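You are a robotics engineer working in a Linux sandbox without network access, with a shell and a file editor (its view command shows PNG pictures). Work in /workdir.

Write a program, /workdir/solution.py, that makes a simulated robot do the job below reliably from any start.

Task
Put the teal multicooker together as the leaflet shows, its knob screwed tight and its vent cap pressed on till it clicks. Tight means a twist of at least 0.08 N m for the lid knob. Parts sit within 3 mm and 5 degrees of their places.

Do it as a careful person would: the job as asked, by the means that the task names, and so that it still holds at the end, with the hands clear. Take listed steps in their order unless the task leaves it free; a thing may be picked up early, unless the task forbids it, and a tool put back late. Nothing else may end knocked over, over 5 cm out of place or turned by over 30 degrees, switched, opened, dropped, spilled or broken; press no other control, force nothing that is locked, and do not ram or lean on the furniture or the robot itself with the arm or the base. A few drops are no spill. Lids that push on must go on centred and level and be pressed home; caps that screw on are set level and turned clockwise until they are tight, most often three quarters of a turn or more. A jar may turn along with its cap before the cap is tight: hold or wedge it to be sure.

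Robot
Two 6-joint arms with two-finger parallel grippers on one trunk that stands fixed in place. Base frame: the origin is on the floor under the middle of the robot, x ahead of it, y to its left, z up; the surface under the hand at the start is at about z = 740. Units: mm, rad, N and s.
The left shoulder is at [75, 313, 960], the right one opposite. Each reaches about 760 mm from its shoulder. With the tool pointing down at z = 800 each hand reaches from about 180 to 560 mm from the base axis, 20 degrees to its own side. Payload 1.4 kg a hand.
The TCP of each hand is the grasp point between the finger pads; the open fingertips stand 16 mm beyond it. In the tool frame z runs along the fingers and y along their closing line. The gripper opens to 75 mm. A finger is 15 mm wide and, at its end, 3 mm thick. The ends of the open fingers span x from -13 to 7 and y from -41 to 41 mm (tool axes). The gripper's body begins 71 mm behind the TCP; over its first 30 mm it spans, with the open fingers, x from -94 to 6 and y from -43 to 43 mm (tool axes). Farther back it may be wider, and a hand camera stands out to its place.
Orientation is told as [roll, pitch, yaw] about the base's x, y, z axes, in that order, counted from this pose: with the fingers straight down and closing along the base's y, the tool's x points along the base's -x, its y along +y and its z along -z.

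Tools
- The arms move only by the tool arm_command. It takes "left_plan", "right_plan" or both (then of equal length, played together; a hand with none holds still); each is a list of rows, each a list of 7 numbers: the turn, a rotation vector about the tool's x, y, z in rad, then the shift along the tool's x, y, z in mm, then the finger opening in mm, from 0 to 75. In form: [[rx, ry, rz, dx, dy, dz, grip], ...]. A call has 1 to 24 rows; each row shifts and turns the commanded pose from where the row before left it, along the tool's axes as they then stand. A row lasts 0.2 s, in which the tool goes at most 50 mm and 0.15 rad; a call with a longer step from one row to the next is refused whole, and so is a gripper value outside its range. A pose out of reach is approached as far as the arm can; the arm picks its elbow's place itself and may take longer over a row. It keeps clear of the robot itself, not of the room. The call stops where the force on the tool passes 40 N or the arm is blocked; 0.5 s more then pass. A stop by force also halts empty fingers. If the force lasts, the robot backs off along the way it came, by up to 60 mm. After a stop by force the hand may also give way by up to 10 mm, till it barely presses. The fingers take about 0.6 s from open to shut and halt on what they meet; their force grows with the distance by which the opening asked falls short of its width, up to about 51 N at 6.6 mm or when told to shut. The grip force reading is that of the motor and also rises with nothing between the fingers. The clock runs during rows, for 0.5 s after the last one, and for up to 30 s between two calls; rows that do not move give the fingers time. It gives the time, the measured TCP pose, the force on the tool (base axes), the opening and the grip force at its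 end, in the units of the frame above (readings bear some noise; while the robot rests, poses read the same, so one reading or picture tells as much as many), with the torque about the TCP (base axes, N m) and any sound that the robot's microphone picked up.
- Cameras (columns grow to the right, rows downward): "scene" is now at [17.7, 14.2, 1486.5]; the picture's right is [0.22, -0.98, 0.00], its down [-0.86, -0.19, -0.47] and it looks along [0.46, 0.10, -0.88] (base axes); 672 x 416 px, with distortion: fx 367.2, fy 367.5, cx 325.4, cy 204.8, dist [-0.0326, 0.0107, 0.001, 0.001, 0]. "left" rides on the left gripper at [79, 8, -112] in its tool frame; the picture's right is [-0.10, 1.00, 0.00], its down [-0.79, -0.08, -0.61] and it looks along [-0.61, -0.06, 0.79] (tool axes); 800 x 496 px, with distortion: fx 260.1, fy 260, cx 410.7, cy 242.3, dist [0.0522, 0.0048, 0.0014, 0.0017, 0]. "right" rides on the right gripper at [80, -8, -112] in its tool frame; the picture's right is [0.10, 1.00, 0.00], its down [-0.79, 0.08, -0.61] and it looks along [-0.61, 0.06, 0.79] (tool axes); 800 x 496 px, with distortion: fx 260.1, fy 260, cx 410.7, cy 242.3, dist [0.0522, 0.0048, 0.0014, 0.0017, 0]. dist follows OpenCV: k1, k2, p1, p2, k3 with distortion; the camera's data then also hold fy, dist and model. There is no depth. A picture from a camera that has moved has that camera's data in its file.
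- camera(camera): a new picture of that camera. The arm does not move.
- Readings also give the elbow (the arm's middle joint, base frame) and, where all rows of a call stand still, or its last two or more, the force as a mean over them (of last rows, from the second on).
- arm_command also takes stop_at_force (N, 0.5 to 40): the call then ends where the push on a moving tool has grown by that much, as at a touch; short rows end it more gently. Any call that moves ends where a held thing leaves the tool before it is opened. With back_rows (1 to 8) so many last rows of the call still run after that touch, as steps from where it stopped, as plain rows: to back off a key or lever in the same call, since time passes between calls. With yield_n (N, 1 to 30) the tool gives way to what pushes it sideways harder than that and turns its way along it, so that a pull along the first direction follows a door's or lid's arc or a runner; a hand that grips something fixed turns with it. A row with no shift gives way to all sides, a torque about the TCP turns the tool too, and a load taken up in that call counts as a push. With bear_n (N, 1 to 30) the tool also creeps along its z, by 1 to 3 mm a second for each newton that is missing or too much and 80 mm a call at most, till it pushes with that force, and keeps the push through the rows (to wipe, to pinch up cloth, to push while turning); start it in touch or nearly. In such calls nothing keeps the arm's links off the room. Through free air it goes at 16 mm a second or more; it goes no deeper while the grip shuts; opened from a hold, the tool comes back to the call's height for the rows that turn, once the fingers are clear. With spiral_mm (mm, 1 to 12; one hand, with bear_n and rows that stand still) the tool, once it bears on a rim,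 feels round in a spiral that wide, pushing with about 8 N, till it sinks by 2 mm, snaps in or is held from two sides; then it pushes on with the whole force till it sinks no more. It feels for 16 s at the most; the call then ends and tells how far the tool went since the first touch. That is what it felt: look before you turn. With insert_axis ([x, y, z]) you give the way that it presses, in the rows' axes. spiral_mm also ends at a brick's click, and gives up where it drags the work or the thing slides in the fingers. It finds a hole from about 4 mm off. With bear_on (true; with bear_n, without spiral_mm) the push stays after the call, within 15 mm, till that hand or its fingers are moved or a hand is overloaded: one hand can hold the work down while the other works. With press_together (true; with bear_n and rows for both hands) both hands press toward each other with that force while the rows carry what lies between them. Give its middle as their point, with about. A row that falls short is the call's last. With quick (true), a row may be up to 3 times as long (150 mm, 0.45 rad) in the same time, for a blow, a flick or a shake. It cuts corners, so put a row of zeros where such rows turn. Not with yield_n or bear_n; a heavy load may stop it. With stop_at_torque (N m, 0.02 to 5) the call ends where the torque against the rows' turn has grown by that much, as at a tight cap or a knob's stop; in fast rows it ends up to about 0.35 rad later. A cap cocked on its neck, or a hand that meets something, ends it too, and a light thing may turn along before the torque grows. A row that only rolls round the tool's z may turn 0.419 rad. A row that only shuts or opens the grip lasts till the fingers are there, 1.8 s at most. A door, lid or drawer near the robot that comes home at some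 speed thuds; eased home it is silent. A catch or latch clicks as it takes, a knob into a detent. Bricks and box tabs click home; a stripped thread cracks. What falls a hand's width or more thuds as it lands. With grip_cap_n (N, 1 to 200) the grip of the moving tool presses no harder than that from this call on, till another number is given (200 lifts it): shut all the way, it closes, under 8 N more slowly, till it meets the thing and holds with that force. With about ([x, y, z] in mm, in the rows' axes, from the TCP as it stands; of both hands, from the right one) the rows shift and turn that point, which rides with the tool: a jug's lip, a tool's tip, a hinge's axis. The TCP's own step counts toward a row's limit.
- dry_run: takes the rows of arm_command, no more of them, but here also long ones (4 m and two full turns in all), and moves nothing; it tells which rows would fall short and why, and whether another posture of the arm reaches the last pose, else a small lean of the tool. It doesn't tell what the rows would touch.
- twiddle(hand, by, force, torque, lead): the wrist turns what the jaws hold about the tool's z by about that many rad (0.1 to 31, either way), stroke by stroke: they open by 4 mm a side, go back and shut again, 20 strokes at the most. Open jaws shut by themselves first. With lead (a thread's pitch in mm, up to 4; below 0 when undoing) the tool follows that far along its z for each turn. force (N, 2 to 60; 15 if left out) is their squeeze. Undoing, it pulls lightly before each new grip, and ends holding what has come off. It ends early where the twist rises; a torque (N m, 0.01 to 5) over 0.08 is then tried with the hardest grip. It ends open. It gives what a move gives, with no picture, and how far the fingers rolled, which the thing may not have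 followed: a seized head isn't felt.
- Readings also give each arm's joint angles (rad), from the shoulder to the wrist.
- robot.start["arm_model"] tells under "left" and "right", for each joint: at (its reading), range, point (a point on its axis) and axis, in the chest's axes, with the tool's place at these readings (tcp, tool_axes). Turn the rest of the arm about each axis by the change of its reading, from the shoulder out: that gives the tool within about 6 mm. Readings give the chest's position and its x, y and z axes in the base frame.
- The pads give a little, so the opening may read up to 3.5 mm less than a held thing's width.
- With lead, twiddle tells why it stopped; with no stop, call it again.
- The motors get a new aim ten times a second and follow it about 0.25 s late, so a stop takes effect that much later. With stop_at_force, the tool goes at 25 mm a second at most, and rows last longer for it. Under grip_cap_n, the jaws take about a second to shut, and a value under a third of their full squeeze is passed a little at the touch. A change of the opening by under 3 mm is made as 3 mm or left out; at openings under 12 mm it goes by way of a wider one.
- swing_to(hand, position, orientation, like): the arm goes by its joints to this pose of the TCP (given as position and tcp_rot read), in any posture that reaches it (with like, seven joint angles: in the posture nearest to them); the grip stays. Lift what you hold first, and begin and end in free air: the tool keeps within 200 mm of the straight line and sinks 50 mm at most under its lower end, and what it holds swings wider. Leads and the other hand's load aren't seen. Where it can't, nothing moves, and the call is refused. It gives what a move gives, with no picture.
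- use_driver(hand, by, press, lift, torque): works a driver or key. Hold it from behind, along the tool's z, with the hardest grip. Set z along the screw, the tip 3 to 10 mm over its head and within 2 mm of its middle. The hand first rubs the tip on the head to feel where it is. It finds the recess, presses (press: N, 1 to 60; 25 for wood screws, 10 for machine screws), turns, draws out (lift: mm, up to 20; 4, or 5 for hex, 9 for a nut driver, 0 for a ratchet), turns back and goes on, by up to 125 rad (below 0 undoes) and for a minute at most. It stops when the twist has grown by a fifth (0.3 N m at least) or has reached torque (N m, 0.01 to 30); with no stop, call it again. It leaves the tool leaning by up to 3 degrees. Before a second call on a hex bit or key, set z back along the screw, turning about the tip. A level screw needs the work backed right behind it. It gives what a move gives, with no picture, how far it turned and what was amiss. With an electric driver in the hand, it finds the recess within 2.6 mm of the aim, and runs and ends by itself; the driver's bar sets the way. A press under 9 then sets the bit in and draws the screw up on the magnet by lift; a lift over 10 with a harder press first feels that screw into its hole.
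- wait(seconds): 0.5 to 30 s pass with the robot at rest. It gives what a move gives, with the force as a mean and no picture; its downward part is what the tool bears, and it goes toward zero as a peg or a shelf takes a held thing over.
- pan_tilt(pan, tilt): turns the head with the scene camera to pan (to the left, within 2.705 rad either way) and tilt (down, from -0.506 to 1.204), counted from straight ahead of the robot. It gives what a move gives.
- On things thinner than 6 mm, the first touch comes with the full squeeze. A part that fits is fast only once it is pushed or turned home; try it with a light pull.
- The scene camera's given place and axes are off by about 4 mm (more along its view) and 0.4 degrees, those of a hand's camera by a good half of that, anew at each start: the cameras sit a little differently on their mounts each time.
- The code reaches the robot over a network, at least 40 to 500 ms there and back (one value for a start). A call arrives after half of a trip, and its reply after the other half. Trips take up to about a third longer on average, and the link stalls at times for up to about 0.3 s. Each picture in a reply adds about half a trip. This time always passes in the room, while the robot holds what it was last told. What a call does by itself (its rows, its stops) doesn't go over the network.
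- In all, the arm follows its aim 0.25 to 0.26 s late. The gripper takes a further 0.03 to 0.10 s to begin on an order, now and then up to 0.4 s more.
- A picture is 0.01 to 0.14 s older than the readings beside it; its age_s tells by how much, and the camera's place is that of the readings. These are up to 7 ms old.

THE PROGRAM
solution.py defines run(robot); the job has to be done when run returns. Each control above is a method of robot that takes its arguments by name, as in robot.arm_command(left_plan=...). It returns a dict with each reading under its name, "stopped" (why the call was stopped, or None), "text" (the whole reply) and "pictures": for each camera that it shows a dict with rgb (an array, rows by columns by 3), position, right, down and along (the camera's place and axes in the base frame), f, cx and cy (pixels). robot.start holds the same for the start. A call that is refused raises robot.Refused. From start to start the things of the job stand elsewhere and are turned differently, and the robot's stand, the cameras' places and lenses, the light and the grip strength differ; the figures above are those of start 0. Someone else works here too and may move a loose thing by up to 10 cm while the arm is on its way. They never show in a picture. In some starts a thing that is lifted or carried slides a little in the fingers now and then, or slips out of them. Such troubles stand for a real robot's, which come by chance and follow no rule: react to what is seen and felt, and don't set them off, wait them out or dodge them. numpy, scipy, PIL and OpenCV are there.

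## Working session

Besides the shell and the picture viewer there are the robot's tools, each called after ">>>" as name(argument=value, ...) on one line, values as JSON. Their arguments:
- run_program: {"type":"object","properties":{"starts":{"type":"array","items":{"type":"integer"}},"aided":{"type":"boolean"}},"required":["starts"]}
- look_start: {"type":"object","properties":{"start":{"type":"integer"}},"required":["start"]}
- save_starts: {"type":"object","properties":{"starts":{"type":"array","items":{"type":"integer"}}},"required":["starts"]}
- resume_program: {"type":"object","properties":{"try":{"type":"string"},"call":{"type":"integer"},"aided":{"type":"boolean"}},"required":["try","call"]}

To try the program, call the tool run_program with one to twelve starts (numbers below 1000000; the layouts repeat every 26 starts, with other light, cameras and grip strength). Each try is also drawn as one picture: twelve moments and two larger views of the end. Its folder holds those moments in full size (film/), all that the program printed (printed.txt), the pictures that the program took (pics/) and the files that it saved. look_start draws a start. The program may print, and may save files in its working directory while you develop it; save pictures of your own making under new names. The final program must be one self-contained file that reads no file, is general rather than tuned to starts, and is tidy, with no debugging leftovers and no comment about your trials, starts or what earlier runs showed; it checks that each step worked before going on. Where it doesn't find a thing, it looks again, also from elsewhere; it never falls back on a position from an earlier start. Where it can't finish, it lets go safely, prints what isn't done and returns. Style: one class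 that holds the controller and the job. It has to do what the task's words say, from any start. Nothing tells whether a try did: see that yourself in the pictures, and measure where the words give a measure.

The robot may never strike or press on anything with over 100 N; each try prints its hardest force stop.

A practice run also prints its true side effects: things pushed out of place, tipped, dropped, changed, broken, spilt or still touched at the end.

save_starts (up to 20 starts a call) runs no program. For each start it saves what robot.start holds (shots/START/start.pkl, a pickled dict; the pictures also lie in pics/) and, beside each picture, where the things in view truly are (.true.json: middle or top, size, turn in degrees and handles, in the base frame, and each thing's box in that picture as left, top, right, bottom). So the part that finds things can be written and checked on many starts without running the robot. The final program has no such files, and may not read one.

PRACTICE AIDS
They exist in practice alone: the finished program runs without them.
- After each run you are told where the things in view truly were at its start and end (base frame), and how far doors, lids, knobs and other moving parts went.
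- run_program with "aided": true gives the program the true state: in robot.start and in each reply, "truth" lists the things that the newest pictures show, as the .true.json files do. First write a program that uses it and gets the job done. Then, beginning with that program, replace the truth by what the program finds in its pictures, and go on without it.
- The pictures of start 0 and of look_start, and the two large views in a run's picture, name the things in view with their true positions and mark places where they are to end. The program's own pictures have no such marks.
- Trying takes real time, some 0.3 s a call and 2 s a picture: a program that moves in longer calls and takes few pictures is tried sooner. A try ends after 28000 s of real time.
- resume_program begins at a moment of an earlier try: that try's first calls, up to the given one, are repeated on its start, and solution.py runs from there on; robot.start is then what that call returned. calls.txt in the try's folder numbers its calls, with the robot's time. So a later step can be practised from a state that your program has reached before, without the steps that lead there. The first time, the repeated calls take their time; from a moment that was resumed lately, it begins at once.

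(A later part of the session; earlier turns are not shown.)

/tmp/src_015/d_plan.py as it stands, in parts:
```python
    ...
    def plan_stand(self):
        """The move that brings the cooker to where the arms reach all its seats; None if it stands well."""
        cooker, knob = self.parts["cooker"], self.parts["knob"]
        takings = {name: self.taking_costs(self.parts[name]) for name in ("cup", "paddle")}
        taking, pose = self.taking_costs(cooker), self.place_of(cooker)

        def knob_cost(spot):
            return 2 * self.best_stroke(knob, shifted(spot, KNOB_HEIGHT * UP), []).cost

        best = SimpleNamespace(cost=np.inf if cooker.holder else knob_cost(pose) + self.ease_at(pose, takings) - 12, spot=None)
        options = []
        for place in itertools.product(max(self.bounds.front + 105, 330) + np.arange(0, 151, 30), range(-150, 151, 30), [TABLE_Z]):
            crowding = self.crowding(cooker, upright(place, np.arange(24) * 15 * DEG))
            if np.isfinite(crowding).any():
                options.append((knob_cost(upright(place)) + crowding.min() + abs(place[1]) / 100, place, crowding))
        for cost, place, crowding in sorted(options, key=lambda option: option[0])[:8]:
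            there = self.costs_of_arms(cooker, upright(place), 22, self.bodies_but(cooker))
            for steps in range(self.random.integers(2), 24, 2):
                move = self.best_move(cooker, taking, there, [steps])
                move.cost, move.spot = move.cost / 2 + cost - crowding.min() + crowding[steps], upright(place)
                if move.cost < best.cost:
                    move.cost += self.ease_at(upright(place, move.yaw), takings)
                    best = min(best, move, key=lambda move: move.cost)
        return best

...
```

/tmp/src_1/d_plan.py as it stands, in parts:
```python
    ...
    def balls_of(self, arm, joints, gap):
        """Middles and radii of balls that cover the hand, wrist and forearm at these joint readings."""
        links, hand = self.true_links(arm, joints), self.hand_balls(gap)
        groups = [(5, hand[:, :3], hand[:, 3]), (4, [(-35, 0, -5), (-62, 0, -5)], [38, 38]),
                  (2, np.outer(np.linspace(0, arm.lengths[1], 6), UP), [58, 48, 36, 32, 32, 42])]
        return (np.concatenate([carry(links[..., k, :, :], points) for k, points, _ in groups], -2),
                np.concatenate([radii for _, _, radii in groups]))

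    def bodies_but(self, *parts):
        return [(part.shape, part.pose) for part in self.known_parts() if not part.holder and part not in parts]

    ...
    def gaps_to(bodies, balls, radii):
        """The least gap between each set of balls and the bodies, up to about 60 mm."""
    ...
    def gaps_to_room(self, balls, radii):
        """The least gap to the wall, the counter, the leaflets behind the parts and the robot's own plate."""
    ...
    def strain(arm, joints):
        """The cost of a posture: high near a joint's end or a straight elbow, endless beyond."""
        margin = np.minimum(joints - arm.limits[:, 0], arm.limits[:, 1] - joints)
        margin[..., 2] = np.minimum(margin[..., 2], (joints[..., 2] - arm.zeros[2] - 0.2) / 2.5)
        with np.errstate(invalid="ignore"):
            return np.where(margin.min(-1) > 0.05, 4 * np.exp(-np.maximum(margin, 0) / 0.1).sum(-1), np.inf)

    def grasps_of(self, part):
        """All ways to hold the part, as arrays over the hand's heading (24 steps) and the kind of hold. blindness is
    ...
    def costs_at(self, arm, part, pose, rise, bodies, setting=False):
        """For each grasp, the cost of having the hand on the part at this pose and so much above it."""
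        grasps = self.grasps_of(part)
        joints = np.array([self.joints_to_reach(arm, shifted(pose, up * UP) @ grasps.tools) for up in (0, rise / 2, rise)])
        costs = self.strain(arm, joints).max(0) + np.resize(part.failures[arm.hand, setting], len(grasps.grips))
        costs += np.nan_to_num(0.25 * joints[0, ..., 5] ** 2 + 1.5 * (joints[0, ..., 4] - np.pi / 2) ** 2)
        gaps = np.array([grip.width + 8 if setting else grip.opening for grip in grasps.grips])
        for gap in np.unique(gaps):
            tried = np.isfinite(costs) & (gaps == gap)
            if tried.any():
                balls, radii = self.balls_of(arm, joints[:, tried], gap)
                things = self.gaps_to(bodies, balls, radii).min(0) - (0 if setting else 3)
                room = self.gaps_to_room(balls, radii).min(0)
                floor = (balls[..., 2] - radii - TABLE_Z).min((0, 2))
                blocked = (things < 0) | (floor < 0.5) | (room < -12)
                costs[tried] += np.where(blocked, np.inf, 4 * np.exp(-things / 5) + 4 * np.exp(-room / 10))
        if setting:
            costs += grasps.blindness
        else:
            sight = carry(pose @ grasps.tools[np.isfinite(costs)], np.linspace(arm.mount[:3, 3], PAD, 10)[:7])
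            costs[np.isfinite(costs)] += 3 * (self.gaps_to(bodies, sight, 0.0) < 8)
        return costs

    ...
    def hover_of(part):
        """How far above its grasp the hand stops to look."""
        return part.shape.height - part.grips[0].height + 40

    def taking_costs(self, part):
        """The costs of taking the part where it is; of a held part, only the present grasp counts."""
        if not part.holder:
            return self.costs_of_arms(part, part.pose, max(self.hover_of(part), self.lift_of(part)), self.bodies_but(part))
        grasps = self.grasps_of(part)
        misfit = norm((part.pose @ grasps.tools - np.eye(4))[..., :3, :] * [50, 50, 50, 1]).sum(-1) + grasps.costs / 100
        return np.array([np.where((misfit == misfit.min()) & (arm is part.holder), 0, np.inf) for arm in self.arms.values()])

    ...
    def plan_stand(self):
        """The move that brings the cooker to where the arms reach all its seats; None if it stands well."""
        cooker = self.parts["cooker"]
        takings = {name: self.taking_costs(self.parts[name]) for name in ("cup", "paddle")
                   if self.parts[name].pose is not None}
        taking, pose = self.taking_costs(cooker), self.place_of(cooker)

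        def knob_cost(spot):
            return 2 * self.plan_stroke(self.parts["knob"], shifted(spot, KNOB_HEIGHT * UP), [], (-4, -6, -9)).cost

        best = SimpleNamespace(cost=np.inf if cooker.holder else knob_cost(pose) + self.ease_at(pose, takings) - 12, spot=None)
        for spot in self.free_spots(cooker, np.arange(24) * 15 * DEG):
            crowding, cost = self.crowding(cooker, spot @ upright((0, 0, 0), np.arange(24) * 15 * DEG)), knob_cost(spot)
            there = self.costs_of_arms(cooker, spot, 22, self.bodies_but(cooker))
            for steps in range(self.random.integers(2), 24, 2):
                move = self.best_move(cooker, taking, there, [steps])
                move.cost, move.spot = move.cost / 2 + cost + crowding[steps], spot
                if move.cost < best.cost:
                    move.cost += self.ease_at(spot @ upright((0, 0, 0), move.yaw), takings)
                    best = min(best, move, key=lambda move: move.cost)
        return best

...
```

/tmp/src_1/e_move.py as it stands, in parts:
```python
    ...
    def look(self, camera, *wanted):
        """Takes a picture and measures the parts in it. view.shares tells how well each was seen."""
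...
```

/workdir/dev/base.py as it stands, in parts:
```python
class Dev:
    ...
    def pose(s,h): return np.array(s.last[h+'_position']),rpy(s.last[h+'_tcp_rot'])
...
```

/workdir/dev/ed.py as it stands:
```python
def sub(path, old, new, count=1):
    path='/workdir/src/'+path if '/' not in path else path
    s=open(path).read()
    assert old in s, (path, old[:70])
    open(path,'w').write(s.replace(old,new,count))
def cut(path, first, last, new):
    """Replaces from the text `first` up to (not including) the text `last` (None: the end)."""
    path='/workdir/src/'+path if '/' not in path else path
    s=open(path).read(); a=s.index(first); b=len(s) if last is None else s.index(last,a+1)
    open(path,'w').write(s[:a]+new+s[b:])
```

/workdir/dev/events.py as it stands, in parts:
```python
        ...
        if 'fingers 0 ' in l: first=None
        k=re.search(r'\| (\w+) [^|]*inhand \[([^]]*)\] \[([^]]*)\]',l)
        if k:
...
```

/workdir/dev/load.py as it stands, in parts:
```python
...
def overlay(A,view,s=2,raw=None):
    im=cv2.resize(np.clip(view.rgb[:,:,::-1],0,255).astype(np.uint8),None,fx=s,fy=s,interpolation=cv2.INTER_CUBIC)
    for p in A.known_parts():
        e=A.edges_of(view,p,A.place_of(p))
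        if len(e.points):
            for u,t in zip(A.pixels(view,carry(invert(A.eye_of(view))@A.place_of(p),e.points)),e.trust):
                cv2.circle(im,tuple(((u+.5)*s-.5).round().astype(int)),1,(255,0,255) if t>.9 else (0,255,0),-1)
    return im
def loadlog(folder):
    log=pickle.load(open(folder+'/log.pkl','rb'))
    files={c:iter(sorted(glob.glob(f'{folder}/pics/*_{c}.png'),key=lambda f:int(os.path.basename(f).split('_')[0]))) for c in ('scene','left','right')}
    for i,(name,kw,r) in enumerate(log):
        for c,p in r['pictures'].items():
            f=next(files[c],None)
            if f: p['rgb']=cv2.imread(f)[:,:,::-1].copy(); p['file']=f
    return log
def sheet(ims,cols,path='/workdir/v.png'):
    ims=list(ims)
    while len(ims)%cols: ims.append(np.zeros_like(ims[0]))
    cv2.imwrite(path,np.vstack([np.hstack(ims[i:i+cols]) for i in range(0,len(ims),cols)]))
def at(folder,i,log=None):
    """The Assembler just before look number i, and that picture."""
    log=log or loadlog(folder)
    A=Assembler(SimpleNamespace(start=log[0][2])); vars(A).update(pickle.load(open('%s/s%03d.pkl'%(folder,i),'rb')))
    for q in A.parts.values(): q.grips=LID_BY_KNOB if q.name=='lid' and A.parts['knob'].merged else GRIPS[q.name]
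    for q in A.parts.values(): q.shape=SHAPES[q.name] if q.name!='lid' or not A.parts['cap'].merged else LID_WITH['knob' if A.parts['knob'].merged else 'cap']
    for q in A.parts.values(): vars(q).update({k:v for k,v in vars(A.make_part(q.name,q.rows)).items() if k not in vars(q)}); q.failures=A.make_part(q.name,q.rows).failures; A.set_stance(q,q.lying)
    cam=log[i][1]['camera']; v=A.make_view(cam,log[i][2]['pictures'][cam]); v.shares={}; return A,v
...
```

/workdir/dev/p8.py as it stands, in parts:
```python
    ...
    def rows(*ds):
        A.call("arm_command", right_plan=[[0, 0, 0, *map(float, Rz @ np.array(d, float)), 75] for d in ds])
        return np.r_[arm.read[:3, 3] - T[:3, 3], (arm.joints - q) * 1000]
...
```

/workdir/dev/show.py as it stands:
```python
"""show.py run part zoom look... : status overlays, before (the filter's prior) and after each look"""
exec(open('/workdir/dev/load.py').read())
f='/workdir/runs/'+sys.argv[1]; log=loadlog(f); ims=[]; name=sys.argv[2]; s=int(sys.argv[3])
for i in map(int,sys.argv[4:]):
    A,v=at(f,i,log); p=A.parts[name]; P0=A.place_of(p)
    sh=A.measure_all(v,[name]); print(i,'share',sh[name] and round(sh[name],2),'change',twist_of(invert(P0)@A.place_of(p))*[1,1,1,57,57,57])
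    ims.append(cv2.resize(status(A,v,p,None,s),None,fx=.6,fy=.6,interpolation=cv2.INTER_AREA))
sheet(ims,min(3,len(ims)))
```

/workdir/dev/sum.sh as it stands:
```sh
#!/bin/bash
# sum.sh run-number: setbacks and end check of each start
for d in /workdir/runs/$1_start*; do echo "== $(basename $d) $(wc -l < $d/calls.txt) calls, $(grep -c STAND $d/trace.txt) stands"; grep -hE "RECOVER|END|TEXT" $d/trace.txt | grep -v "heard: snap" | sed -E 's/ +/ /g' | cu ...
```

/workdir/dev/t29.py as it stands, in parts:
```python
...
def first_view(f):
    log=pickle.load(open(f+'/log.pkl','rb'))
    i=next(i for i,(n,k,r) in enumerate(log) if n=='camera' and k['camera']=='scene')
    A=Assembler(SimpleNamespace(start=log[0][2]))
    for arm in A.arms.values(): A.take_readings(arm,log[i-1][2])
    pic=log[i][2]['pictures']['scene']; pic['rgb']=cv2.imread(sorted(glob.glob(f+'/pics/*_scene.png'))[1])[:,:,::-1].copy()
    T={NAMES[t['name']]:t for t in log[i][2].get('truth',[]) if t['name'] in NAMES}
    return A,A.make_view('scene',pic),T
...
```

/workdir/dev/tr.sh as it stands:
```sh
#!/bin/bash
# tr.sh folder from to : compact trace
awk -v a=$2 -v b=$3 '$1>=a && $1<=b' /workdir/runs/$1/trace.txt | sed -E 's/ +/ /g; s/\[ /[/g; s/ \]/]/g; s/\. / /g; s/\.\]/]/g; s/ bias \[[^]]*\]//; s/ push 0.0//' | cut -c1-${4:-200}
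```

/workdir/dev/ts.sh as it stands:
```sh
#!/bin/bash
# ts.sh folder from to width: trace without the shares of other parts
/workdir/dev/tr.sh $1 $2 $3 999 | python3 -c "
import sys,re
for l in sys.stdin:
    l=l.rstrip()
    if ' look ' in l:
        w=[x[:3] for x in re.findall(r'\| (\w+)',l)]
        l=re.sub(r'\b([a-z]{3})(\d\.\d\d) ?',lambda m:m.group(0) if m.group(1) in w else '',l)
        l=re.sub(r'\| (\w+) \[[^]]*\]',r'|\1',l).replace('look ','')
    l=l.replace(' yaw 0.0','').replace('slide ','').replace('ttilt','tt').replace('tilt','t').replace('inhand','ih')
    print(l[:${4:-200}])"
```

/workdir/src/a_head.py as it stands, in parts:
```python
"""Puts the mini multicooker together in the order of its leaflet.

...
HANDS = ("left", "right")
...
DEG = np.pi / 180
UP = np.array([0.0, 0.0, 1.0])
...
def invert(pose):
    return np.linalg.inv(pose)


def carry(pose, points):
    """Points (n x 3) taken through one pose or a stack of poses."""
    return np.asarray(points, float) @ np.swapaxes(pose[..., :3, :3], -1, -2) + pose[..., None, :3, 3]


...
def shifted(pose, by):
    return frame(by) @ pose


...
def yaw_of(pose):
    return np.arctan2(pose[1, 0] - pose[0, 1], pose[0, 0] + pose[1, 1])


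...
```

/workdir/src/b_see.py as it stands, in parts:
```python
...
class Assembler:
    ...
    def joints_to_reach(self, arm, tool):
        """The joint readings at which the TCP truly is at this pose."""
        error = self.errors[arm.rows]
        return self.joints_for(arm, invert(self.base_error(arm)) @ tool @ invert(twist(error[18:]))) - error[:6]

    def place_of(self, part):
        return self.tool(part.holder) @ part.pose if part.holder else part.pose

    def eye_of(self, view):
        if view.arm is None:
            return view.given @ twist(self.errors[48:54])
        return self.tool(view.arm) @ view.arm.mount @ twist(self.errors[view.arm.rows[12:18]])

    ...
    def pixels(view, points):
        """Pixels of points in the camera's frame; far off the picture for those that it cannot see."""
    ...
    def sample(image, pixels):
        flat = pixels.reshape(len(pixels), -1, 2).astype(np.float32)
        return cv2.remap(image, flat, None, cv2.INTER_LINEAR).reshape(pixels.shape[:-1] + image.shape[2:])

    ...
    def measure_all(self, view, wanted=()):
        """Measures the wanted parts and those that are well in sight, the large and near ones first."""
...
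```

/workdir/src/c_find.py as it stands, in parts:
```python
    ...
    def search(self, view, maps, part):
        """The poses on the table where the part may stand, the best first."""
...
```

```bash
cd /workdir; dev/sum.sh 034 170 9; grep -E "FOUND|TABLE|FORGET" runs/034_start114/trace.txt | cut -c1-150; tail -12 runs/034_start114/trace.txt | cut -c1-160
```

```text
== 034_start105 524 calls, 1 stands
524 END pot[0.8 +0] rac[2.5 +1] bas[0.8 +0] lid[1.1 +0 y+0] cap[1.0 +0] kno[1.1 +0] cup[0.3 +0 y-2] pad[1.6 +0 y+0]
== 034_start109 519 calls, 2 stands
 35 RECOVER Setback: the pot isn't where it was.
 52 TEXT stopped in row 3 (left hand): the held thing left the tool; the commanded pose is now the measured one ['stopped in row 3 (left hand): the held thing left the to
 52 RECOVER Setback: the pot slipped out of the fingers.
519 END pot[0.8 +0] rac[1.1 +1] bas[0.8 +0] lid[1.2 +0 y+0] cap[1.2 +0] kno[1.2 +0] cup[0.9 +0 y+0] pad[1.6 +0 y-1]
== 034_start111 485 calls, 1 stands
485 END pot[0.8 +0] rac[0.5 +1] bas[0.7 +0] lid[0.5 +0 y+0] cap[1.1 +0] kno[0.5 +0] cup[0.5 +0 y+0] pad[1.9 +0 y+1]
== 034_start114 523 calls, 1 stands
120 TEXT stopped in row 8 (right hand): the held thing left the tool; the commanded pose is now the measured one ['stopped in row 8 (right hand): the held thing left the 
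120 RECOVER Setback: the rack slipped out of the fingers.
239 RECOVER Setback: the cap isn't where it was.
516 RECOVER Setback: there is no way to move the cup.
517 RECOVER Setback: there is no way to move the cup.
518 RECOVER Setback: there is no way to move the cup.
519 RECOVER Setback: there is no way to move the cup.
520 RECOVER Setback: there is no way to move the cup.
521 RECOVER Setback: there is no way to move the cup.
Not done: putting the cup in its place, putting the paddle in its place, checking the whole.
== 034_start127 564 calls, 2 stands
 19 TEXT stopped in row 6 (left hand): the held thing left the tool; the commanded pose is now the measured one ['stopped in row 6 (left hand): the held thing left the to
 19 RECOVER Setback: the cooker slipped out of the fingers.
 24 RECOVER Setback: the cooker isn't where it was.
 68 TEXT stopped in row 11 (left hand): the held thing left the tool; the commanded pose is now the measured one ['stopped in row 11 (left hand): the held thing left the 
 68 RECOVER Setback: the pot slipped out of the fingers.
155 RECOVER Setback: the basket isn't where it was.
523 RECOVER Setback: the paddle isn't where it was.
564 END pot[0.9 +0] rac[1.5 +1] bas[0.5 +0] lid[0.5 +0 y+0] cap[0.6 +0] kno[0.5 +0] cup[0.5 +0 y+0] pad[0.7 +0 y+0]
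== 034_start139 581 calls, 1 stands
581 END pot[0.8 +0] rac[0.7 +1] bas[0.6 +0] lid[0.7 +0 y+0] cap[1.3 +0] kno[0.7 +0] cup[0.7 +0 y+0] pad[0.8 +0 y+0]
== 034_start148 778 calls, 4 stands
502 RECOVER Setback: the cup didn't go in.
604 RECOVER Setback: the cup didn't go in.
702 RECOVER Setback: the cup didn't go in.
778 END pot[1.9 +0] rac[0.8 +1] bas[1.1 +0] lid[0.8 +0 y+0] cap[0.9 +0] kno[0.8 +0] cup[0.1 +0 y+0] pad[0.7 +0 y+0]
== 034_start154 619 calls, 1 stands
257 RECOVER Setback: the cap isn't where it was.
619 END pot[0.5 +0] rac[1.5 +1] bas[0.5 +0] lid[1.1 +0 y-2] cap[1.7 +0] kno[1.1 +0] cup[0.5 +0 y+0] pad[1.1 +0 y+0]
  4 TABLE {'front': np.float64(272.5), 'right': np.float64(-425.0), 'left': np.float64(612.5)}
  4 FOUND scene rack [ 606. -101.  740.] up yaw -0 share 0.98 [594.0, -102.0, 765.0]
  4 FOUND scene lid [ 395.4 -111.6  740. ] up yaw 1 share 0.79 [386.0, -114.0, 763.0]
  4 FOUND scene cooker [581.8 119.9 740. ] up yaw -85 share 0.84 [569.0, 118.0, 792.0]
  4 FOUND scene pot [376.5 196.8 740. ] up yaw 0 share 0.72 [366.0, 197.0, 782.0]
  4 FOUND scene basket [543.  401.5 740. ] up yaw 0 share 0.84 [531.0, 399.0, 763.0]
  4 FOUND scene knob [ 487.7 -250.   740. ] up yaw 0 share 1.00 [479.0, -252.0, 755.0]
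  4 FOUND scene cap [ 525.  -196.3  740. ] up yaw -0 share 0.89 [516.0, -199.0, 749.0]
  4 FOUND scene paddle [431.6 529.1 740. ] up yaw 35 share 0.86 [419.0, 526.0, 807.0]
120 FORGET rack
123 FOUND scene rack [598.8 -80.3 740. ] up yaw 0 share 0.98 [598.0, -79.0, 765.0]
125 FOUND left cup [680.  502.6 740. ] up yaw 38 share 0.98 [680.0, 502.0, 766.0]
239 FORGET cap
242 FOUND scene cap [ 535.6 -115.9  740. ] up yaw -0 share 0.85 [537.0, -115.0, 749.0]
517 RECOVER Setback: there is no way to move the cup.
518 look scene coo0.73 lid0.90 bas1.00 pad0.84 cup0.99 
518 RECOVER Setback: there is no way to move the cup.
519 look scene coo0.74 lid0.91 bas1.00 pad0.83 cup0.99 
519 RECOVER Setback: there is no way to move the cup.
520 look scene coo0.74 lid0.90 bas0.93 pad0.83 cup0.99 
520 RECOVER Setback: there is no way to move the cup.
521 look scene coo0.74 lid0.91 bas0.92 pad0.83 cup0.99 
521 RECOVER Setback: there is no way to move the cup.
522 look scene coo0.74 lid0.89 bas0.92 pad0.83 cup0.99 
522 RECOVER Setback: there is no way to move the cup.
523 END pot[1.2 +0] rac[1.2 +1] bas[0.5 +0] lid[1.1 +0 y+0] cap[1.6 +0] kno[1.1 +0] cup[442.8 -35 y+41] pad[460.0 -35 y+42]
```

View /workdir/runs/034_start114/o522.jpg

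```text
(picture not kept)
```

```bash
cd /workdir; cat > /tmp/t.py <<'EOF'
exec(open('/workdir/dev/load.py').read())
f='/workdir/runs/034_start114'; log=loadlog(f)
A,v=at(f,522,log); p=A.parts['cup']; arm=A.arms['left']; print(p.pose[:3,3],yaw_of(p.pose)/DEG,vars(A.bounds),arm.base,A.hover_of(p), arm.lengths)
g=A.grasps_of(p)
for h in (0,6,12,18):
  for k in range(len(g.grips)):
    o=''
    for up in (0,25,52):
        q=A.joints_to_reach(arm,shifted(p.pose,up*UP)@g.tools[h,k]); s=A.strain(arm,q)
        if np.isfinite(q).all():
            b,r=A.balls_of(arm,q,46); o+=' | strain %.1f elbow %.2f room %.0f floor %.0f things %.0f'%(s,q[2]-arm.zeros[2],A.gaps_to_room(b,r),(b[:,2]-r).min()-740,A.gaps_to(A.bodies_but(p),b,r))
    if o and k<14: print(h*15,'%3.0f'%(A.TILTS[k%14]/DEG),o)
EOF
python3 /tmp/t.py; grep -E "TAKE cup|TAKE pad" runs/020_start10/trace.txt runs/028_start36/trace.txt | cut -c1-150;  grep -E "FOUND.*cup" runs/020_start10/trace.txt runs/028_start36/trace.txt | cut -c1-150
```

```text
[680.5 503.1 740. ] 39.87802955016092 {'front': np.float64(272.5), 'right': np.float64(-425.0), 'left': np.float64(612.5)} [ 60.2 300.1 919.1] 52.1 [264.  252.3  74. ]
0  40  | strain 0.9 elbow 0.57 room 6 floor 31 things 60 | strain 1.1 elbow 0.53 room 10 floor 56 things 60 | strain 1.4 elbow 0.46 room 14 floor 83 things 60
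0  46  | strain 0.3 elbow 0.82 room 13 floor 30 things 60 | strain 0.4 elbow 0.79 room 17 floor 55 things 60 | strain 0.4 elbow 0.75 room 21 floor 82 things 60
0  51  | strain 0.2 elbow 0.97 room 17 floor 30 things 60 | strain 0.2 elbow 0.95 room 21 floor 55 things 60 | strain 0.2 elbow 0.93 room 25 floor 82 things 60
0  60  | strain 0.1 elbow 1.17 room 18 floor 7 things 60 | strain 0.1 elbow 1.17 room 21 floor 32 things 60 | strain 0.1 elbow 1.15 room 26 floor 59 things 60
180 -40  | strain inf elbow 1.13 room 17 floor 26 things 60 | strain inf elbow 1.13 room 21 floor 51 things 60 | strain inf elbow 1.12 room 25 floor 78 things 60
180 -32  | strain inf elbow 0.96 room 17 floor 31 things 60 | strain inf elbow 0.95 room 21 floor 56 things 60 | strain inf elbow 0.92 room 25 floor 83 things 60
180 -24  | strain inf elbow 0.70 room 14 floor 31 things 60 | strain inf elbow 0.68 room 18 floor 56 things 60 | strain inf elbow 0.63 room 22 floor 83 things 60
180 -16  | strain inf elbow 0.20 room -3 floor 32 things 60
runs/028_start36/trace.txt:529 TAKE cup left cost 12.2 heading 0 kind 0 tilt 51 spot [402.5 245. ] yaw 330 t 106
runs/028_start36/trace.txt:559 TAKE cup right cost 3.1 heading 90 kind 0 tilt 46 spot None yaw 270 t 111
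runs/028_start36/trace.txt:599 TAKE paddle left cost 1.8 heading 90 kind 0 tilt 16 spot None yaw 180 t 117
runs/020_start10/trace.txt:  6 FOUND left cup [679.6 507.2 740. ] tilt 0 share 0.85 [680.0, 502.0, 766.0]
runs/028_start36/trace.txt: 47 FOUND right cup [677.3 516.6 740. ] up yaw 49 share 0.98 [680.0, 502.0, 766.0]
```

```bash
cd /workdir; cat > /tmp/e.py <<'EOF'
exec(open('/workdir/dev/ed.py').read())
sub('d_plan.py','''        takings = {name: self.taking_costs(self.parts[name]) for name in ("cup", "paddle")
                   if self.parts[name].pose is not None}
''','''        takings = {name: self.taking_costs(self.parts[name]) for name in ("cup", "paddle")}
''')
sub('d_plan.py','''        """The costs of taking the part where it is; of a held part, only the present grasp counts."""
        if not part.holder:''','''        """The costs of taking the part where it is; of a held part, only the present grasp counts."""
        grasps = self.grasps_of(part)
        if part.pose is None:
            return np.full((len(HANDS), *grasps.costs.shape), np.inf)
        if not part.holder:''')
sub('d_plan.py','''        grasps = self.grasps_of(part)
        misfit =''','''        misfit =''')
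EOF
python3 /tmp/e.py; grep -E "TAKE (cup|pad)|STAND|SETDOWN" runs/034_start148/trace.txt | cut -c1-150; dev/ts.sh 034_start148 405 450 230
```

```text
 17 STAND cooker
 19 SETDOWN cooker [330. -40.]
403 TAKE cup left cost 13.7 heading 0 kind 0 tilt 32 spot None yaw 0 t 130
490 STAND cup
493 SETDOWN cup [430. 175.]
505 TAKE cup left cost 7.3 heading 0 kind 0 tilt 46 spot None yaw 0 t 146
591 STAND cup
594 SETDOWN cup [430. 175.]
607 TAKE cup left cost 12.2 heading 0 kind 0 tilt 32 spot None yaw 0 t 160
690 STAND cup
693 SETDOWN cup [430. 175.]
705 TAKE cup left cost 14.3 heading 0 kind 0 tilt 46 spot None yaw 0 t 173
744 TAKE paddle left cost 3.5 heading 270 kind 0 tilt 8 spot None yaw 180 t 179
405 left cup0.77 |cup ERR [-1.3 4.5 0] tt 0 dyaw 0
406 l miss [1.7 1.5 2.6]
407 l miss [-0.1 0.1 0.4]
408 left cup0.68 |cup ERR [-1.2 4.5 0] tt 0 dyaw 0
409 l miss [0.8 -0.7 0.5]
410 left cup0.62 |cup ERR [-1.1 4.6 0] tt 0 dyaw 0
411 l miss [0.9 -0.3 -0.4]
412 fingers 0 29.1
413 left cup0.82 |cup ih [19 0.2 42.3] [-1 0.4 -0.3] ERR [-1.2 5.5 -0.5] tt 0 dyaw 1
414 l miss [-3.9 -0.5 -2.3]
415 left cup0.89 |cup ih [18.9 0.3 42.3] [-1.2 0.4 -0.2] ERR [-1.2 5 -0.2] tt 0 dyaw 1
415 INSERT cup
418 travel left [50.4 79.5 118.2 130.4 218 -187.4]
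419 left coo0.71 cup0.74 |cup off [13.2 11.6 48.5] t 0.7 yaw 0.5 ih [19.1 0.3 42.2] [-1.3 0.5 -0.4] ERR [-5 -0.3 -0.8] tt 1 dyaw 1 |cooker ERR [-3.5 1.6 2.4] tt 0 dyaw -0
420 l miss [-0.4 1 -1.3] off [-0.4 1 32] t 0.2 yaw -0.1
421 left coo0.71 cup0.69 |cup off [0.9 1.4 30.6] t 0.1 yaw 0.1 ih [19.2 0.3 42.2] [-1.4 0.5 -0.5] ERR [-5 -0.5 -0.6] tt 1 dyaw 2 |cooker ERR [-3.5 1.6 2.4] tt 0 dyaw -0
422 l miss [0.7 -0.1 1.8] off [0.7 -0.1 30.1] t 0.3 yaw 0.1
423 l miss [0.2 -0.2 0.9] off [0.2 -0.2 28.7] t 0.1 yaw -0.0
424 l miss [2.3 -1 6.3] off [2.3 -1 25] t 0.6
425 l miss [1.7 -0.7 6.6] off [1.7 -0.7 24.9] t 0.5 yaw 0.1
426 l miss [1.8 -0.9 5.8] push -2.0 off [1.8 -0.9 24.1] t 0.5 yaw 0.1
427 l miss [-1.1 1.8 -2.6] off [-1.1 1.8 30.7] t 0.4 yaw 0.3
428 left coo0.69 cup0.68 |cup off [-0.3 0.9 29.6] t 0.4 yaw 0.2 ih [19.2 0.3 42.1] [-1.4 0.5 -0.5] ERR [-5.1 -0 -0.6] tt 1 dyaw 2 |cooker ERR [-3.5 1.6 2.4] tt 0 dyaw -0
429 l miss [-1 0.2 1.8] off [-1 0.2 30.1] t 0.3 yaw 0.2
430 l miss [1.2 -0.9 1.1] off [1.2 -0.9 28.9] t 0.4 yaw -0.1
431 l miss [0.8 -0.6 -0] off [0.8 -0.6 27.8] t 0.2 yaw -0.0
432 l miss [0.4 -0.9 -0.5] off [0.4 -0.9 27.3] t 0.2 yaw -0.0
433 l miss [-1.2 0.1 -1.8] off [-1.2 0.1 26] t 0.1 yaw -0.1
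434 l miss [-0.5 0.1 -0.8] off [-0.5 0.1 27] t 0.1 yaw -0.0
435 l miss [1.5 -1.5 6.5] off [1.5 -1.5 24.8] t 0.4 yaw -0.1
436 l miss [3.1 -0.4 6.5] push -2.0 off [3.1 -0.4 24.8] t 0.7 yaw 0.1
437 l miss [0.3 -0.6 1.5] off [0.4 -1.3 34.8] t 0.0 yaw -0.1
438 left coo0.72 cup0.71 |cup off [2.3 -1.5 33.7] t 0.1 ih [19.2 0.3 42.1] [-1.3 0.6 -0.6] ERR [-5.7 -0.3 -0.5] tt 0 dyaw 2 |cooker ERR [-3.5 1.6 2.4] tt 0 dyaw -0
439 l miss [-0 0.4 -0] off [0 -0.3 30.7] t 0.0 yaw 0.1
440 l miss [0.9 -0.4 1.1] off [0.9 -1.1 29.4] t 0.2
441 l miss [-1.4 0.6 -1.4] off [-1.3 -0.1 26.4] t 0.1 yaw -0.0
442 l miss [-1.6 0.7 -1.5] off [-1.5 -0 26.3] t 0.1 yaw -0.0
443 l miss [0.4 0.3 0.4] off [0.5 -0.4 28.2] t 0.1 yaw 0.1
444 l miss [3.2 -1.9 6.8] off [3.3 -2.6 25.1] t 0.6
445 l miss [2.3 -1.4 6.3] push -2.0 off [2.4 -2.1 24.6] t 0.7
446 l miss [-1 -0.5 -1.7] off [-0.4 0.3 31.6] t 0.3 yaw -0.1
447 left coo0.74 cup0.69 |cup off [1.3 -0.2 31.1] t 0.2 yaw -0.1 ih [19.3 0.3 42.1] [-1.3 0.6 -0.6] ERR [-4.6 1 -0.2] tt 1 dyaw 2 |cooker ERR [-3.5 1.7 2.4] tt 0 dyaw -0
448 l miss [-0.3 0.1 2.2] off [0.3 0.9 30.5] t 0.3 yaw -0.0
449 l miss [0.8 -0.3 -1.8] off [1.4 0.4 26] t 0.2 yaw -0.0
450 l miss [0.4 0.2 -0.3] off [1 1 27.5] t 0.1 yaw 0.1
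```

```bash
cd /workdir; python3 dev/show.py 034_start148 cup 3 415 421 523; cp v.png /tmp/v1.png; python3 dev/show.py 034_start148 cooker 2 419 421 523; python3 -c "
import cv2,numpy as np
cv2.imwrite('/workdir/v.png',np.vstack([cv2.imread('/tmp/v1.png'),cv2.imread('/workdir/v.png')]))"; grep -E "look left coo" runs/034_start148/trace.txt | awk '$1>400' | grep cup | sed -E 's/\| cup \[[^]]*\]//; s/\| cooker \[[^]]*\]//; s/ +/ /g' | awk 'NR%3==1' | cut -c1-210; dev/ts.sh 034_start148 716 742 120
```

```text
415 share 0.89 change [ 0.1  0.   0.1  0.2 -0.  -0. ]
421 share 0.69 change [-0.2  0.1  0.1  0.   0.1  0.1]
419 share 0.7 change [ 0. -0.  0.  0.  0.  0.]
421 share 0.7 change [ 0. -0.  0.  0.  0. -0.]
419 look left coo0.71 bas0.84 cup0.74 off [13.2 11.6 48.5] tilt 0.7 yaw 0.5 inhand [19.1 0.3 42.2] [-1.3 0.5 -0.4] ERR [-5. -0.3 -0.8] ttilt 1 dyaw 1 ERR [-3.5 1.6 2.4] ttilt 0 dyaw -0
438 look left coo0.72 cup0.71 off [ 2.3 -1.5 33.7] tilt 0.1 yaw 0.0 inhand [19.2 0.3 42.1] [-1.3 0.6 -0.6] ERR [-5.7 -0.3 -0.5] ttilt 0 dyaw 2 ERR [-3.5 1.6 2.4] ttilt 0 dyaw -0
463 look left coo0.71 pot0.99 bas0.99 cup0.68 off [ 3. -2.1 34.9] tilt 0.4 yaw 0.3 inhand [19.2 0.3 42.1] [-1.3 0.6 -0.6] ERR [-5. 0.3 -0.3] ttilt 0 dyaw 2 ERR [-3.3 1.7 2.4] ttilt 0 dyaw -0
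524 look left coo0.73 lid0.11 cup0.78 off [16.2 9. 48.9] tilt 1.2 yaw 0.4 inhand [27.3 0.2 35.7] [0.4 0.7 0.8] ERR [-5.1 0.5 0.6] ttilt 1 dyaw -1 ERR [-3.3 1.9 2.4] ttilt 0 dyaw -0
540 look left coo0.70 pot0.99 cup0.60 off [-0. -0.7 30.2] tilt 0.2 yaw 0.1 inhand [27.4 0.1 35.4] [0.4 0.7 0.8] ERR [-4.8 0.8 -0.1] ttilt 0 dyaw -0 ERR [-3.3 2. 2.4] ttilt 0 dyaw -0
567 look left coo0.72 pot0.90 cup0.59 off [ 2.4 -1.9 33.1] tilt 0.4 yaw 0.0 inhand [27.5 0.1 35.3] [0.4 0.6 0.8] ERR [-5.4 0.8 -0.1] ttilt 0 dyaw -0 ERR [-3.2 2.1 2.4] ttilt 0 dyaw -0
622 look left coo0.71 cup0.56 off [13.7 7.9 51.3] tilt 1.3 yaw 0.1 inhand [18.7 0.8 42.4] [-0.3 0.4 0.1] ERR [-3.1 -0.6 0.1] ttilt 1 dyaw -0 ERR [-2.8 1.9 2.4] ttilt 0 dyaw -0
637 look left coo0.71 cup0.52 off [ 0.2 -1.3 32.2] tilt 0.3 yaw -0.1 inhand [18.8 0.9 42.3] [-0.3 0.4 0.3] ERR [-3.7 0. -0. ] ttilt 0 dyaw -1 ERR [-2.8 1.9 2.4] ttilt 0 dyaw -1
661 look left coo0.70 bas0.99 cup0.51 off [ 2.5 -0.8 32.9] tilt 0.5 yaw 0.4 inhand [18.8 0.9 42.3] [-0.3 0.4 0.3] ERR [-3.6 -0.5 -0.3] ttilt 0 dyaw -0 ERR [-2.7 2. 2.4] ttilt 0 dyaw -1
720 look left coo0.72 lid0.72 bas0.05 cup0.74 off [13.9 9.3 47.7] tilt 1.3 yaw 0.4 inhand [25.9 0.5 35.9] [-0.1 0.7 0.3] ERR [-3.5 -0.7 -0.6] ttilt 1 dyaw -0 ERR [-2.6 1.9 2.4] ttilt 0 dyaw -0
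740 look left coo0.69 pot0.99 bas0.80 cup0.90 ERR [-2.6 1.9 2.4] ttilt 0 dyaw -0 off [-1.1 -0.5 0. ] tilt 0.0 yaw 1.2 ERR [-3. 0.9 -0.2] ttilt 0 dyaw 1
716 l miss [0.6 -0.3 -0.9]
717 left cup0.87 |cup ih [25.8 0.5 36.1] [-0 0.6 0.5] ERR [1.3 3.4 0.9] tt 0 dyaw -1
717 INSERT cup
719 travel left [41.9 92.6 103.9 148.4 239 -202.7]
720 left coo0.72 cup0.74 |cup off [13.9 9.3 47.7] t 1.3 yaw 0.4 ih [25.9 0.5 35.9] [-0.1 0.7 0.3] ERR [-3.5 -0.7 -0.6] t
721 l miss [-1.2 1.9 -2.4] off [-1.2 1.9 30.9] t 0.5 yaw -0.4
722 l miss [-1.1 1.9 -3.5] off [-1.1 1.9 29.8] t 0.5 yaw 0.1
723 l miss [-0.9 -0.3 -2.2] off [-0.9 -0.3 31.1] t 0.3 yaw -0.1
724 left coo0.71 cup0.57 |cup off [0.2 -0.2 30.7] t 0.2 yaw -0.2 ih [25.9 0.5 35.8] [-0.1 0.7 0.4] ERR [-3.7 -0.1 0.4] t
725 l miss [0.1 -0.3 2.6] off [0.1 -0.3 30.9] t 0.0 yaw -0.2
726 l miss [0.8 -1.2 0.2] off [0.8 -1.2 28] t 0.2 yaw 0.1
727 l miss [-0 -1.1 -0.5] off [-0 -1.1 27.3] t 0.2 yaw 0.1
728 l miss [-0.9 -0.8 -0.1] off [-0.9 -0.8 27.7] t 0.2 yaw -0.1
729 l miss [0.8 0.5 0.7] off [0.8 0.5 28.5] t 0.1 yaw 0.3
730 l miss [0.2 -1 1.9] off [0.2 -1 29.7] t 0.2 yaw 0.1
731 l miss [-0.1 0.1 0.5] off [-0.1 0.1 28.3] t 0.1 yaw -0.2
732 l miss [-1 -0.3 6.5] off [-1 -0.3 24.8] t 0.2 yaw -0.1
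733 l miss [-2 1 1.4] push -2.0 off [-2 1 19.7] t 0.0 yaw -0.1
734 l miss [-1.6 -0 5.6] off [-1.6 -0 10.4] t 0.2 yaw 0.1
735 l miss [-1.4 -0.4 5.5] off [-1.4 -0.4 0.5] t 0.1 yaw -0.0
736 l miss [-1.1 0.2 0.9] push -0.0 off [-2.5 -0.2 1.4] t 0.1 yaw -0.0
737 left coo0.72 cup0.83 |cup off [-1.4 -0.6 0.1] t 0.1 yaw -0.0 ih [25.9 0.4 35.8] [-0.1 0.8 0.3] ERR [-3.4 0.7 -0.1] t
737 LETGO
738 fingers 42.1 42.1
740 left coo0.69 cup0.90 |cooker ERR [-2.6 1.9 2.4] tt 0 dyaw -0 |cup off [-1.1 -0.5 0] t 0.0 yaw 1.2 ERR [-3 0.9 -0.2] Traceback (most recent call last):
  File "/workdir/dev/show.py", line 5, in <module>
    A,v=at(f,i,log); p=A.parts[name]; P0=A.place_of(p)
        ~~^^^^^^^^^
  File "<string>", line 39, in at
FileNotFoundError: [Errno 2] No such file or directory: '/workdir/runs/034_start148/s523.pkl'
Traceback (most recent call last):
  File "/workdir/dev/show.py", line 5, in <module>
    A,v=at(f,i,log); p=A.parts[name]; P0=A.place_of(p)
        ~~^^^^^^^^^
  File "<string>", line 39, in at
FileNotFoundError: [Errno 2] No such file or directory: '/workdir/runs/034_start148/s523.pkl'
```

```bash
cd /workdir; cat > dev/crop.py <<'EOF'
"""crop.py run part halfsize look... : the overlay pictures around a part"""
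exec(open('/workdir/dev/load.py').read())
f='/workdir/runs/'+sys.argv[1]; log=loadlog(f); ims=[]; name=sys.argv[2]; h=int(sys.argv[3]); s=int(round(330/h))
for i in map(int,sys.argv[4:]):
    A,v=at(f,i,log); p=A.parts[name]; A.measure_all(v,[name,'cooker'])
    u=A.pixels(v,carry(invert(A.eye_of(v))@A.place_of(p),[p.shape.middle*[1,1,.5]]))[0]
    im=overlay(A,v,s); im=cv2.copyMakeBorder(im,h*s,h*s,h*s,h*s,0); x,y=(u*s).astype(int)
    ims.append(im[y:y+2*h*s,x:x+2*h*s])
sheet(ims,min(3,len(ims)))
EOF
python3 dev/crop.py 034_start148 cup 66 419 421 540
```

```text
(no output)
```

View /workdir/v.png

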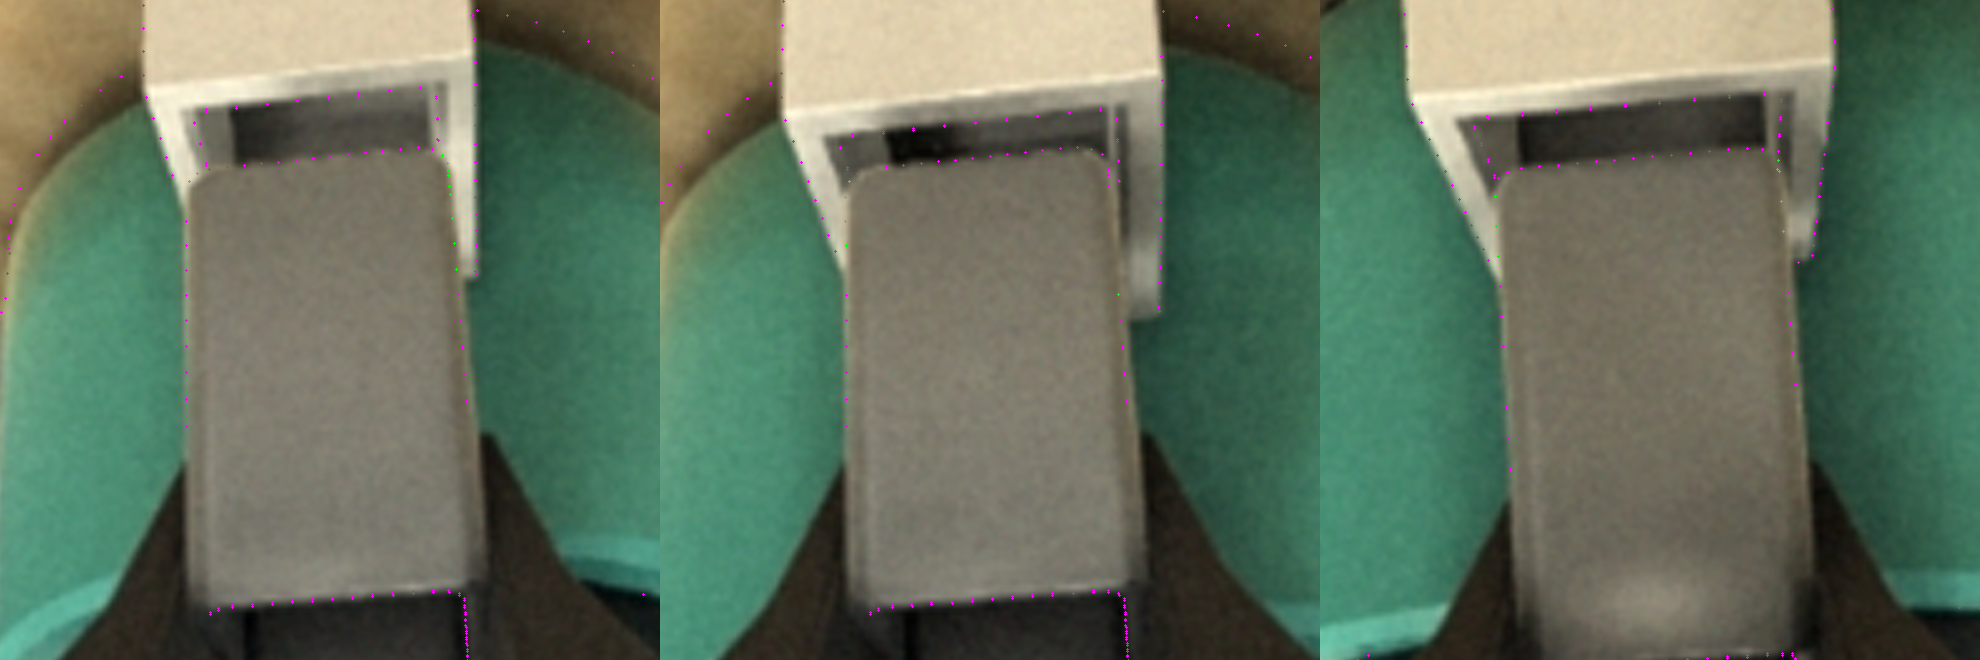

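```bash
cd /workdir; cat > dev/t31.py <<'EOF'
"""t31.py part folders: error of the held part's estimate against the cooker's, in the cooker's axes (x outward of that holder), and attempts"""
import sys,re,numpy as np
np.set_printoptions(precision=1,suppress=True)
name=sys.argv[1]; ALL=[]
import pickle
for f in sys.argv[2:]:
    log=pickle.load(open(f+'/log.pkl','rb')); rows=[]; tilt=None; out=[]
    def flush():
        if rows: m=np.mean(rows,0); out.append('%s n%d %s'%(tilt,len(rows)-1,m)); ALL.append((*m,len(rows)-1,int(tilt[1:])))
        rows.clear()
    for l in open(f+'/trace.txt'):
        m=re.search(r'TAKE %s (\w)\w+ .*tilt (-?\d+)'%name,l)
        if m: flush(); tilt=m.group(1)+m.group(2)
        segs={s.split()[0]:s for s in l.split('|')[1:]}
        if name in segs and 'cooker' in segs and 'inhand' in segs[name] and 'off' in segs[name] and 'ERR' in segs[name] and 'ERR' in segs['cooker']:
            V=lambda s,k:np.array(re.search(k+r' \[([^]]*)\]',s).group(1).split(),float)
            if V(segs[name],'off')[2]<10: continue
            c=[t for t in log[int(l.split()[0])][2]['truth'] if t['name']=='mini multicooker'][0]; a=np.radians(c['yaw'])+np.pi*(name=='cup')
            d=V(segs[name],'ERR')-V(segs['cooker'],'ERR')+[0,0,2.4]
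            rows.append([d[0]*np.cos(a)+d[1]*np.sin(a),-d[0]*np.sin(a)+d[1]*np.cos(a),d[2]])
    flush(); print(f.split('/')[-1].replace('_start','s'),'; '.join(out),end=' || ')
ALL=np.array(ALL); print('\nmean',ALL[:,:3].mean(0),'sd',ALL[:,:3].std(0))
EOF
python3 dev/t31.py cup runs/024* runs/027* runs/028* runs/032*119 runs/034*;  python3 dev/t31.py paddle runs/024* runs/027* runs/028* runs/032*119 runs/034*
```

```text
024s13  || 024s14 l40 n1 [-1.4 -0.5  0.1] || 024s15 l-8 n7 [ 2.3 -0.8 -3.8] || 024s16 l40 n1 [-3.2 -0.3 -0.4] || 024s17 l32 n1 [-2.5  0.2 -0.4] || 024s18 l32 n3 [-3.   0.5 -0. ] || 024s19 l40 n1 [-0.7 -0.5  0.3] || 024s20 l-8 n3 [ 2.  -0.5 -3.2] || 024s21 l40 n1 [-2.   0.6 -0.5] || 024s22 l40 n1 [-3.2 -0.   0.5] || 024s23 l40 n1 [-2.  -0.1 -0.2] || 024s24 l40 n1 [-2.7 -0.7 -0.2] || 027s13 l-16 n12 [ 1.3 -0.7 -1.7]; r40 n1 [-2.4  0.2  0. ] || 027s16 l40 n5 [-2.9 -0.3  0.3] || 028s15 l40 n1 [-3.1  0.2  0.4] || 028s17 l40 n1 [-2.4 -0.1 -0.2] || 028s25  || 028s27 l32 n1 [-2.1  0.7  0.6] || 028s29 r40 n1 [-2.5 -0.   0.7] || 028s31 r40 n1 [-2.1 -0.9  0.2] || 028s32 l46 n1 [-3.3 -0.4  0.7] || 028s36 r46 n1 [-1.5  0.6 -0.3] || 032s119 l40 n1 [-2.2  0.6  0.1] || 034s105 l40 n1 [-2.1  0.6 -0.1] || 034s109 r40 n1 [-3.5 -0.8  0. ] || 034s111 l40 n1 [-2.   0.7  0.5] || 034s114  || 034s127 l40 n2 [-2.8  1.   0.1] || 034s139 l40 n8 [-2.2  0.8  0.1] || 034s148 l32 n8 [-2.2  0.1 -0.4]; l46 n8 [-1.9  0.2  0.3]; l32 n8 [-1.7 -1.   0.2]; l46 n1 [-2.3 -0.8 -0.1] || 034s154 l40 n8 [-2.5 -1.  -0.2] || 
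mean [-2.  -0.1 -0.2] sd [1.4 0.6 1. ]
024s13  || 024s14 l24 n1 [-0.4  0.4  2.8] || 024s15 l24 n1 [0.1 0.6 1.8] || 024s16  || 024s17 l16 n1 [-0.5  1.   0.2] || 024s18 l16 n2 [0.4 1.6 2.6] || 024s19 l16 n1 [-0.1  1.3  0.2] || 024s20 l8 n2 [-0.8  0.4  0.8] || 024s21 l16 n1 [-1.1  1.5 -0.1] || 024s22 l16 n1 [-0.6  2.4 -0.1] || 024s23 l16 n1 [-0.6  2.5 -0.6] || 024s24 l16 n2 [-0.6  1.2 -0.7] || 027s13 l24 n1 [0.4 0.7 0.4] || 027s16 l40 n1 [0.2 1.1 1.5] || 028s15 l24 n1 [-0.5  0.6  0.8] || 028s17 l8 n1 [-1.   0.9 -0.1] || 028s25  || 028s27 l-32 n1 [ 0.4  0.9 -0.6] || 028s29 l32 n1 [-0.4 -0.9  0.5] || 028s31 l8 n1 [-0.6 -1.4  0.2] || 028s32 l-32 n13 [-1.3  1.   4.8]; r16 n1 [-0.5  1.3 -0.7] || 028s36 l16 n1 [-0.5  0.3  0.7] || 032s119 l24 n1 [-0.7  1.7  1.3] || 034s105 l16 n1 [-0.4  1.7 -0.8] || 034s109 l8 n1 [ 0.9 -1.2 -0.1] || 034s111 l8 n1 [-0.   1.8 -0.6] || 034s114  || 034s127 l32 n1 [-0.2  0.3  1. ] || 034s139 l16 n1 [-0.1  1.3 -0.1] || 034s148 l8 n1 [-1.5  0.8  1.6] || 034s154 l16 n1 [-0.5  1.9 -1.6] || 
mean [-0.4  0.9  0.5] sd [0.5 0.9 1.3]
```

```bash
cd /workdir; cat > /tmp/t.py <<'EOF'
exec(open('/workdir/dev/load.py').read())
import re
ims=[]
for f in ['034_start105','034_start111','034_start139','034_start127','034_start154','028_start31']:
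    f='/workdir/runs/'+f; L=open(f+'/trace.txt').read().split('\n')
    k=next(k for k,l in enumerate(L) if 'INSERT cup' in l); i=next(int(l.split()[0]) for l in L[k+1:] if ' look ' in l)
    A,v=at(f,i); A.measure_all(v,['cup','cooker']); c=A.parts['cooker']
    # the holder's top, seen from above: 12 px a mm
    g=np.stack(np.meshgrid(np.arange(-27,27,1/12),-np.arange(77,131,1/12),indexing='xy'),-1)
    P=np.stack([g[...,1],g[...,0],np.full(g.shape[:2],60.)],-1)
    im=np.clip(A.sample(v.rgb,A.pixels(v,carry(invert(A.eye_of(v))@c.pose,P.reshape(-1,3)).reshape(P.shape)))[:,:,::-1]*.9,0,255).astype(np.uint8).copy()
    U=lambda x,y:(int((y+27)*12),int((-x-77)*12))
    cv2.rectangle(im,U(-104-15.9,-15.9),U(-104+15.9,15.9),(255,0,255)); cv2.rectangle(im,U(-125,-21),U(-77,21),(255,0,0))
    ims.append(im)
sheet(ims,3)
EOF
python3 /tmp/t.py
```

```text
(no output)
```

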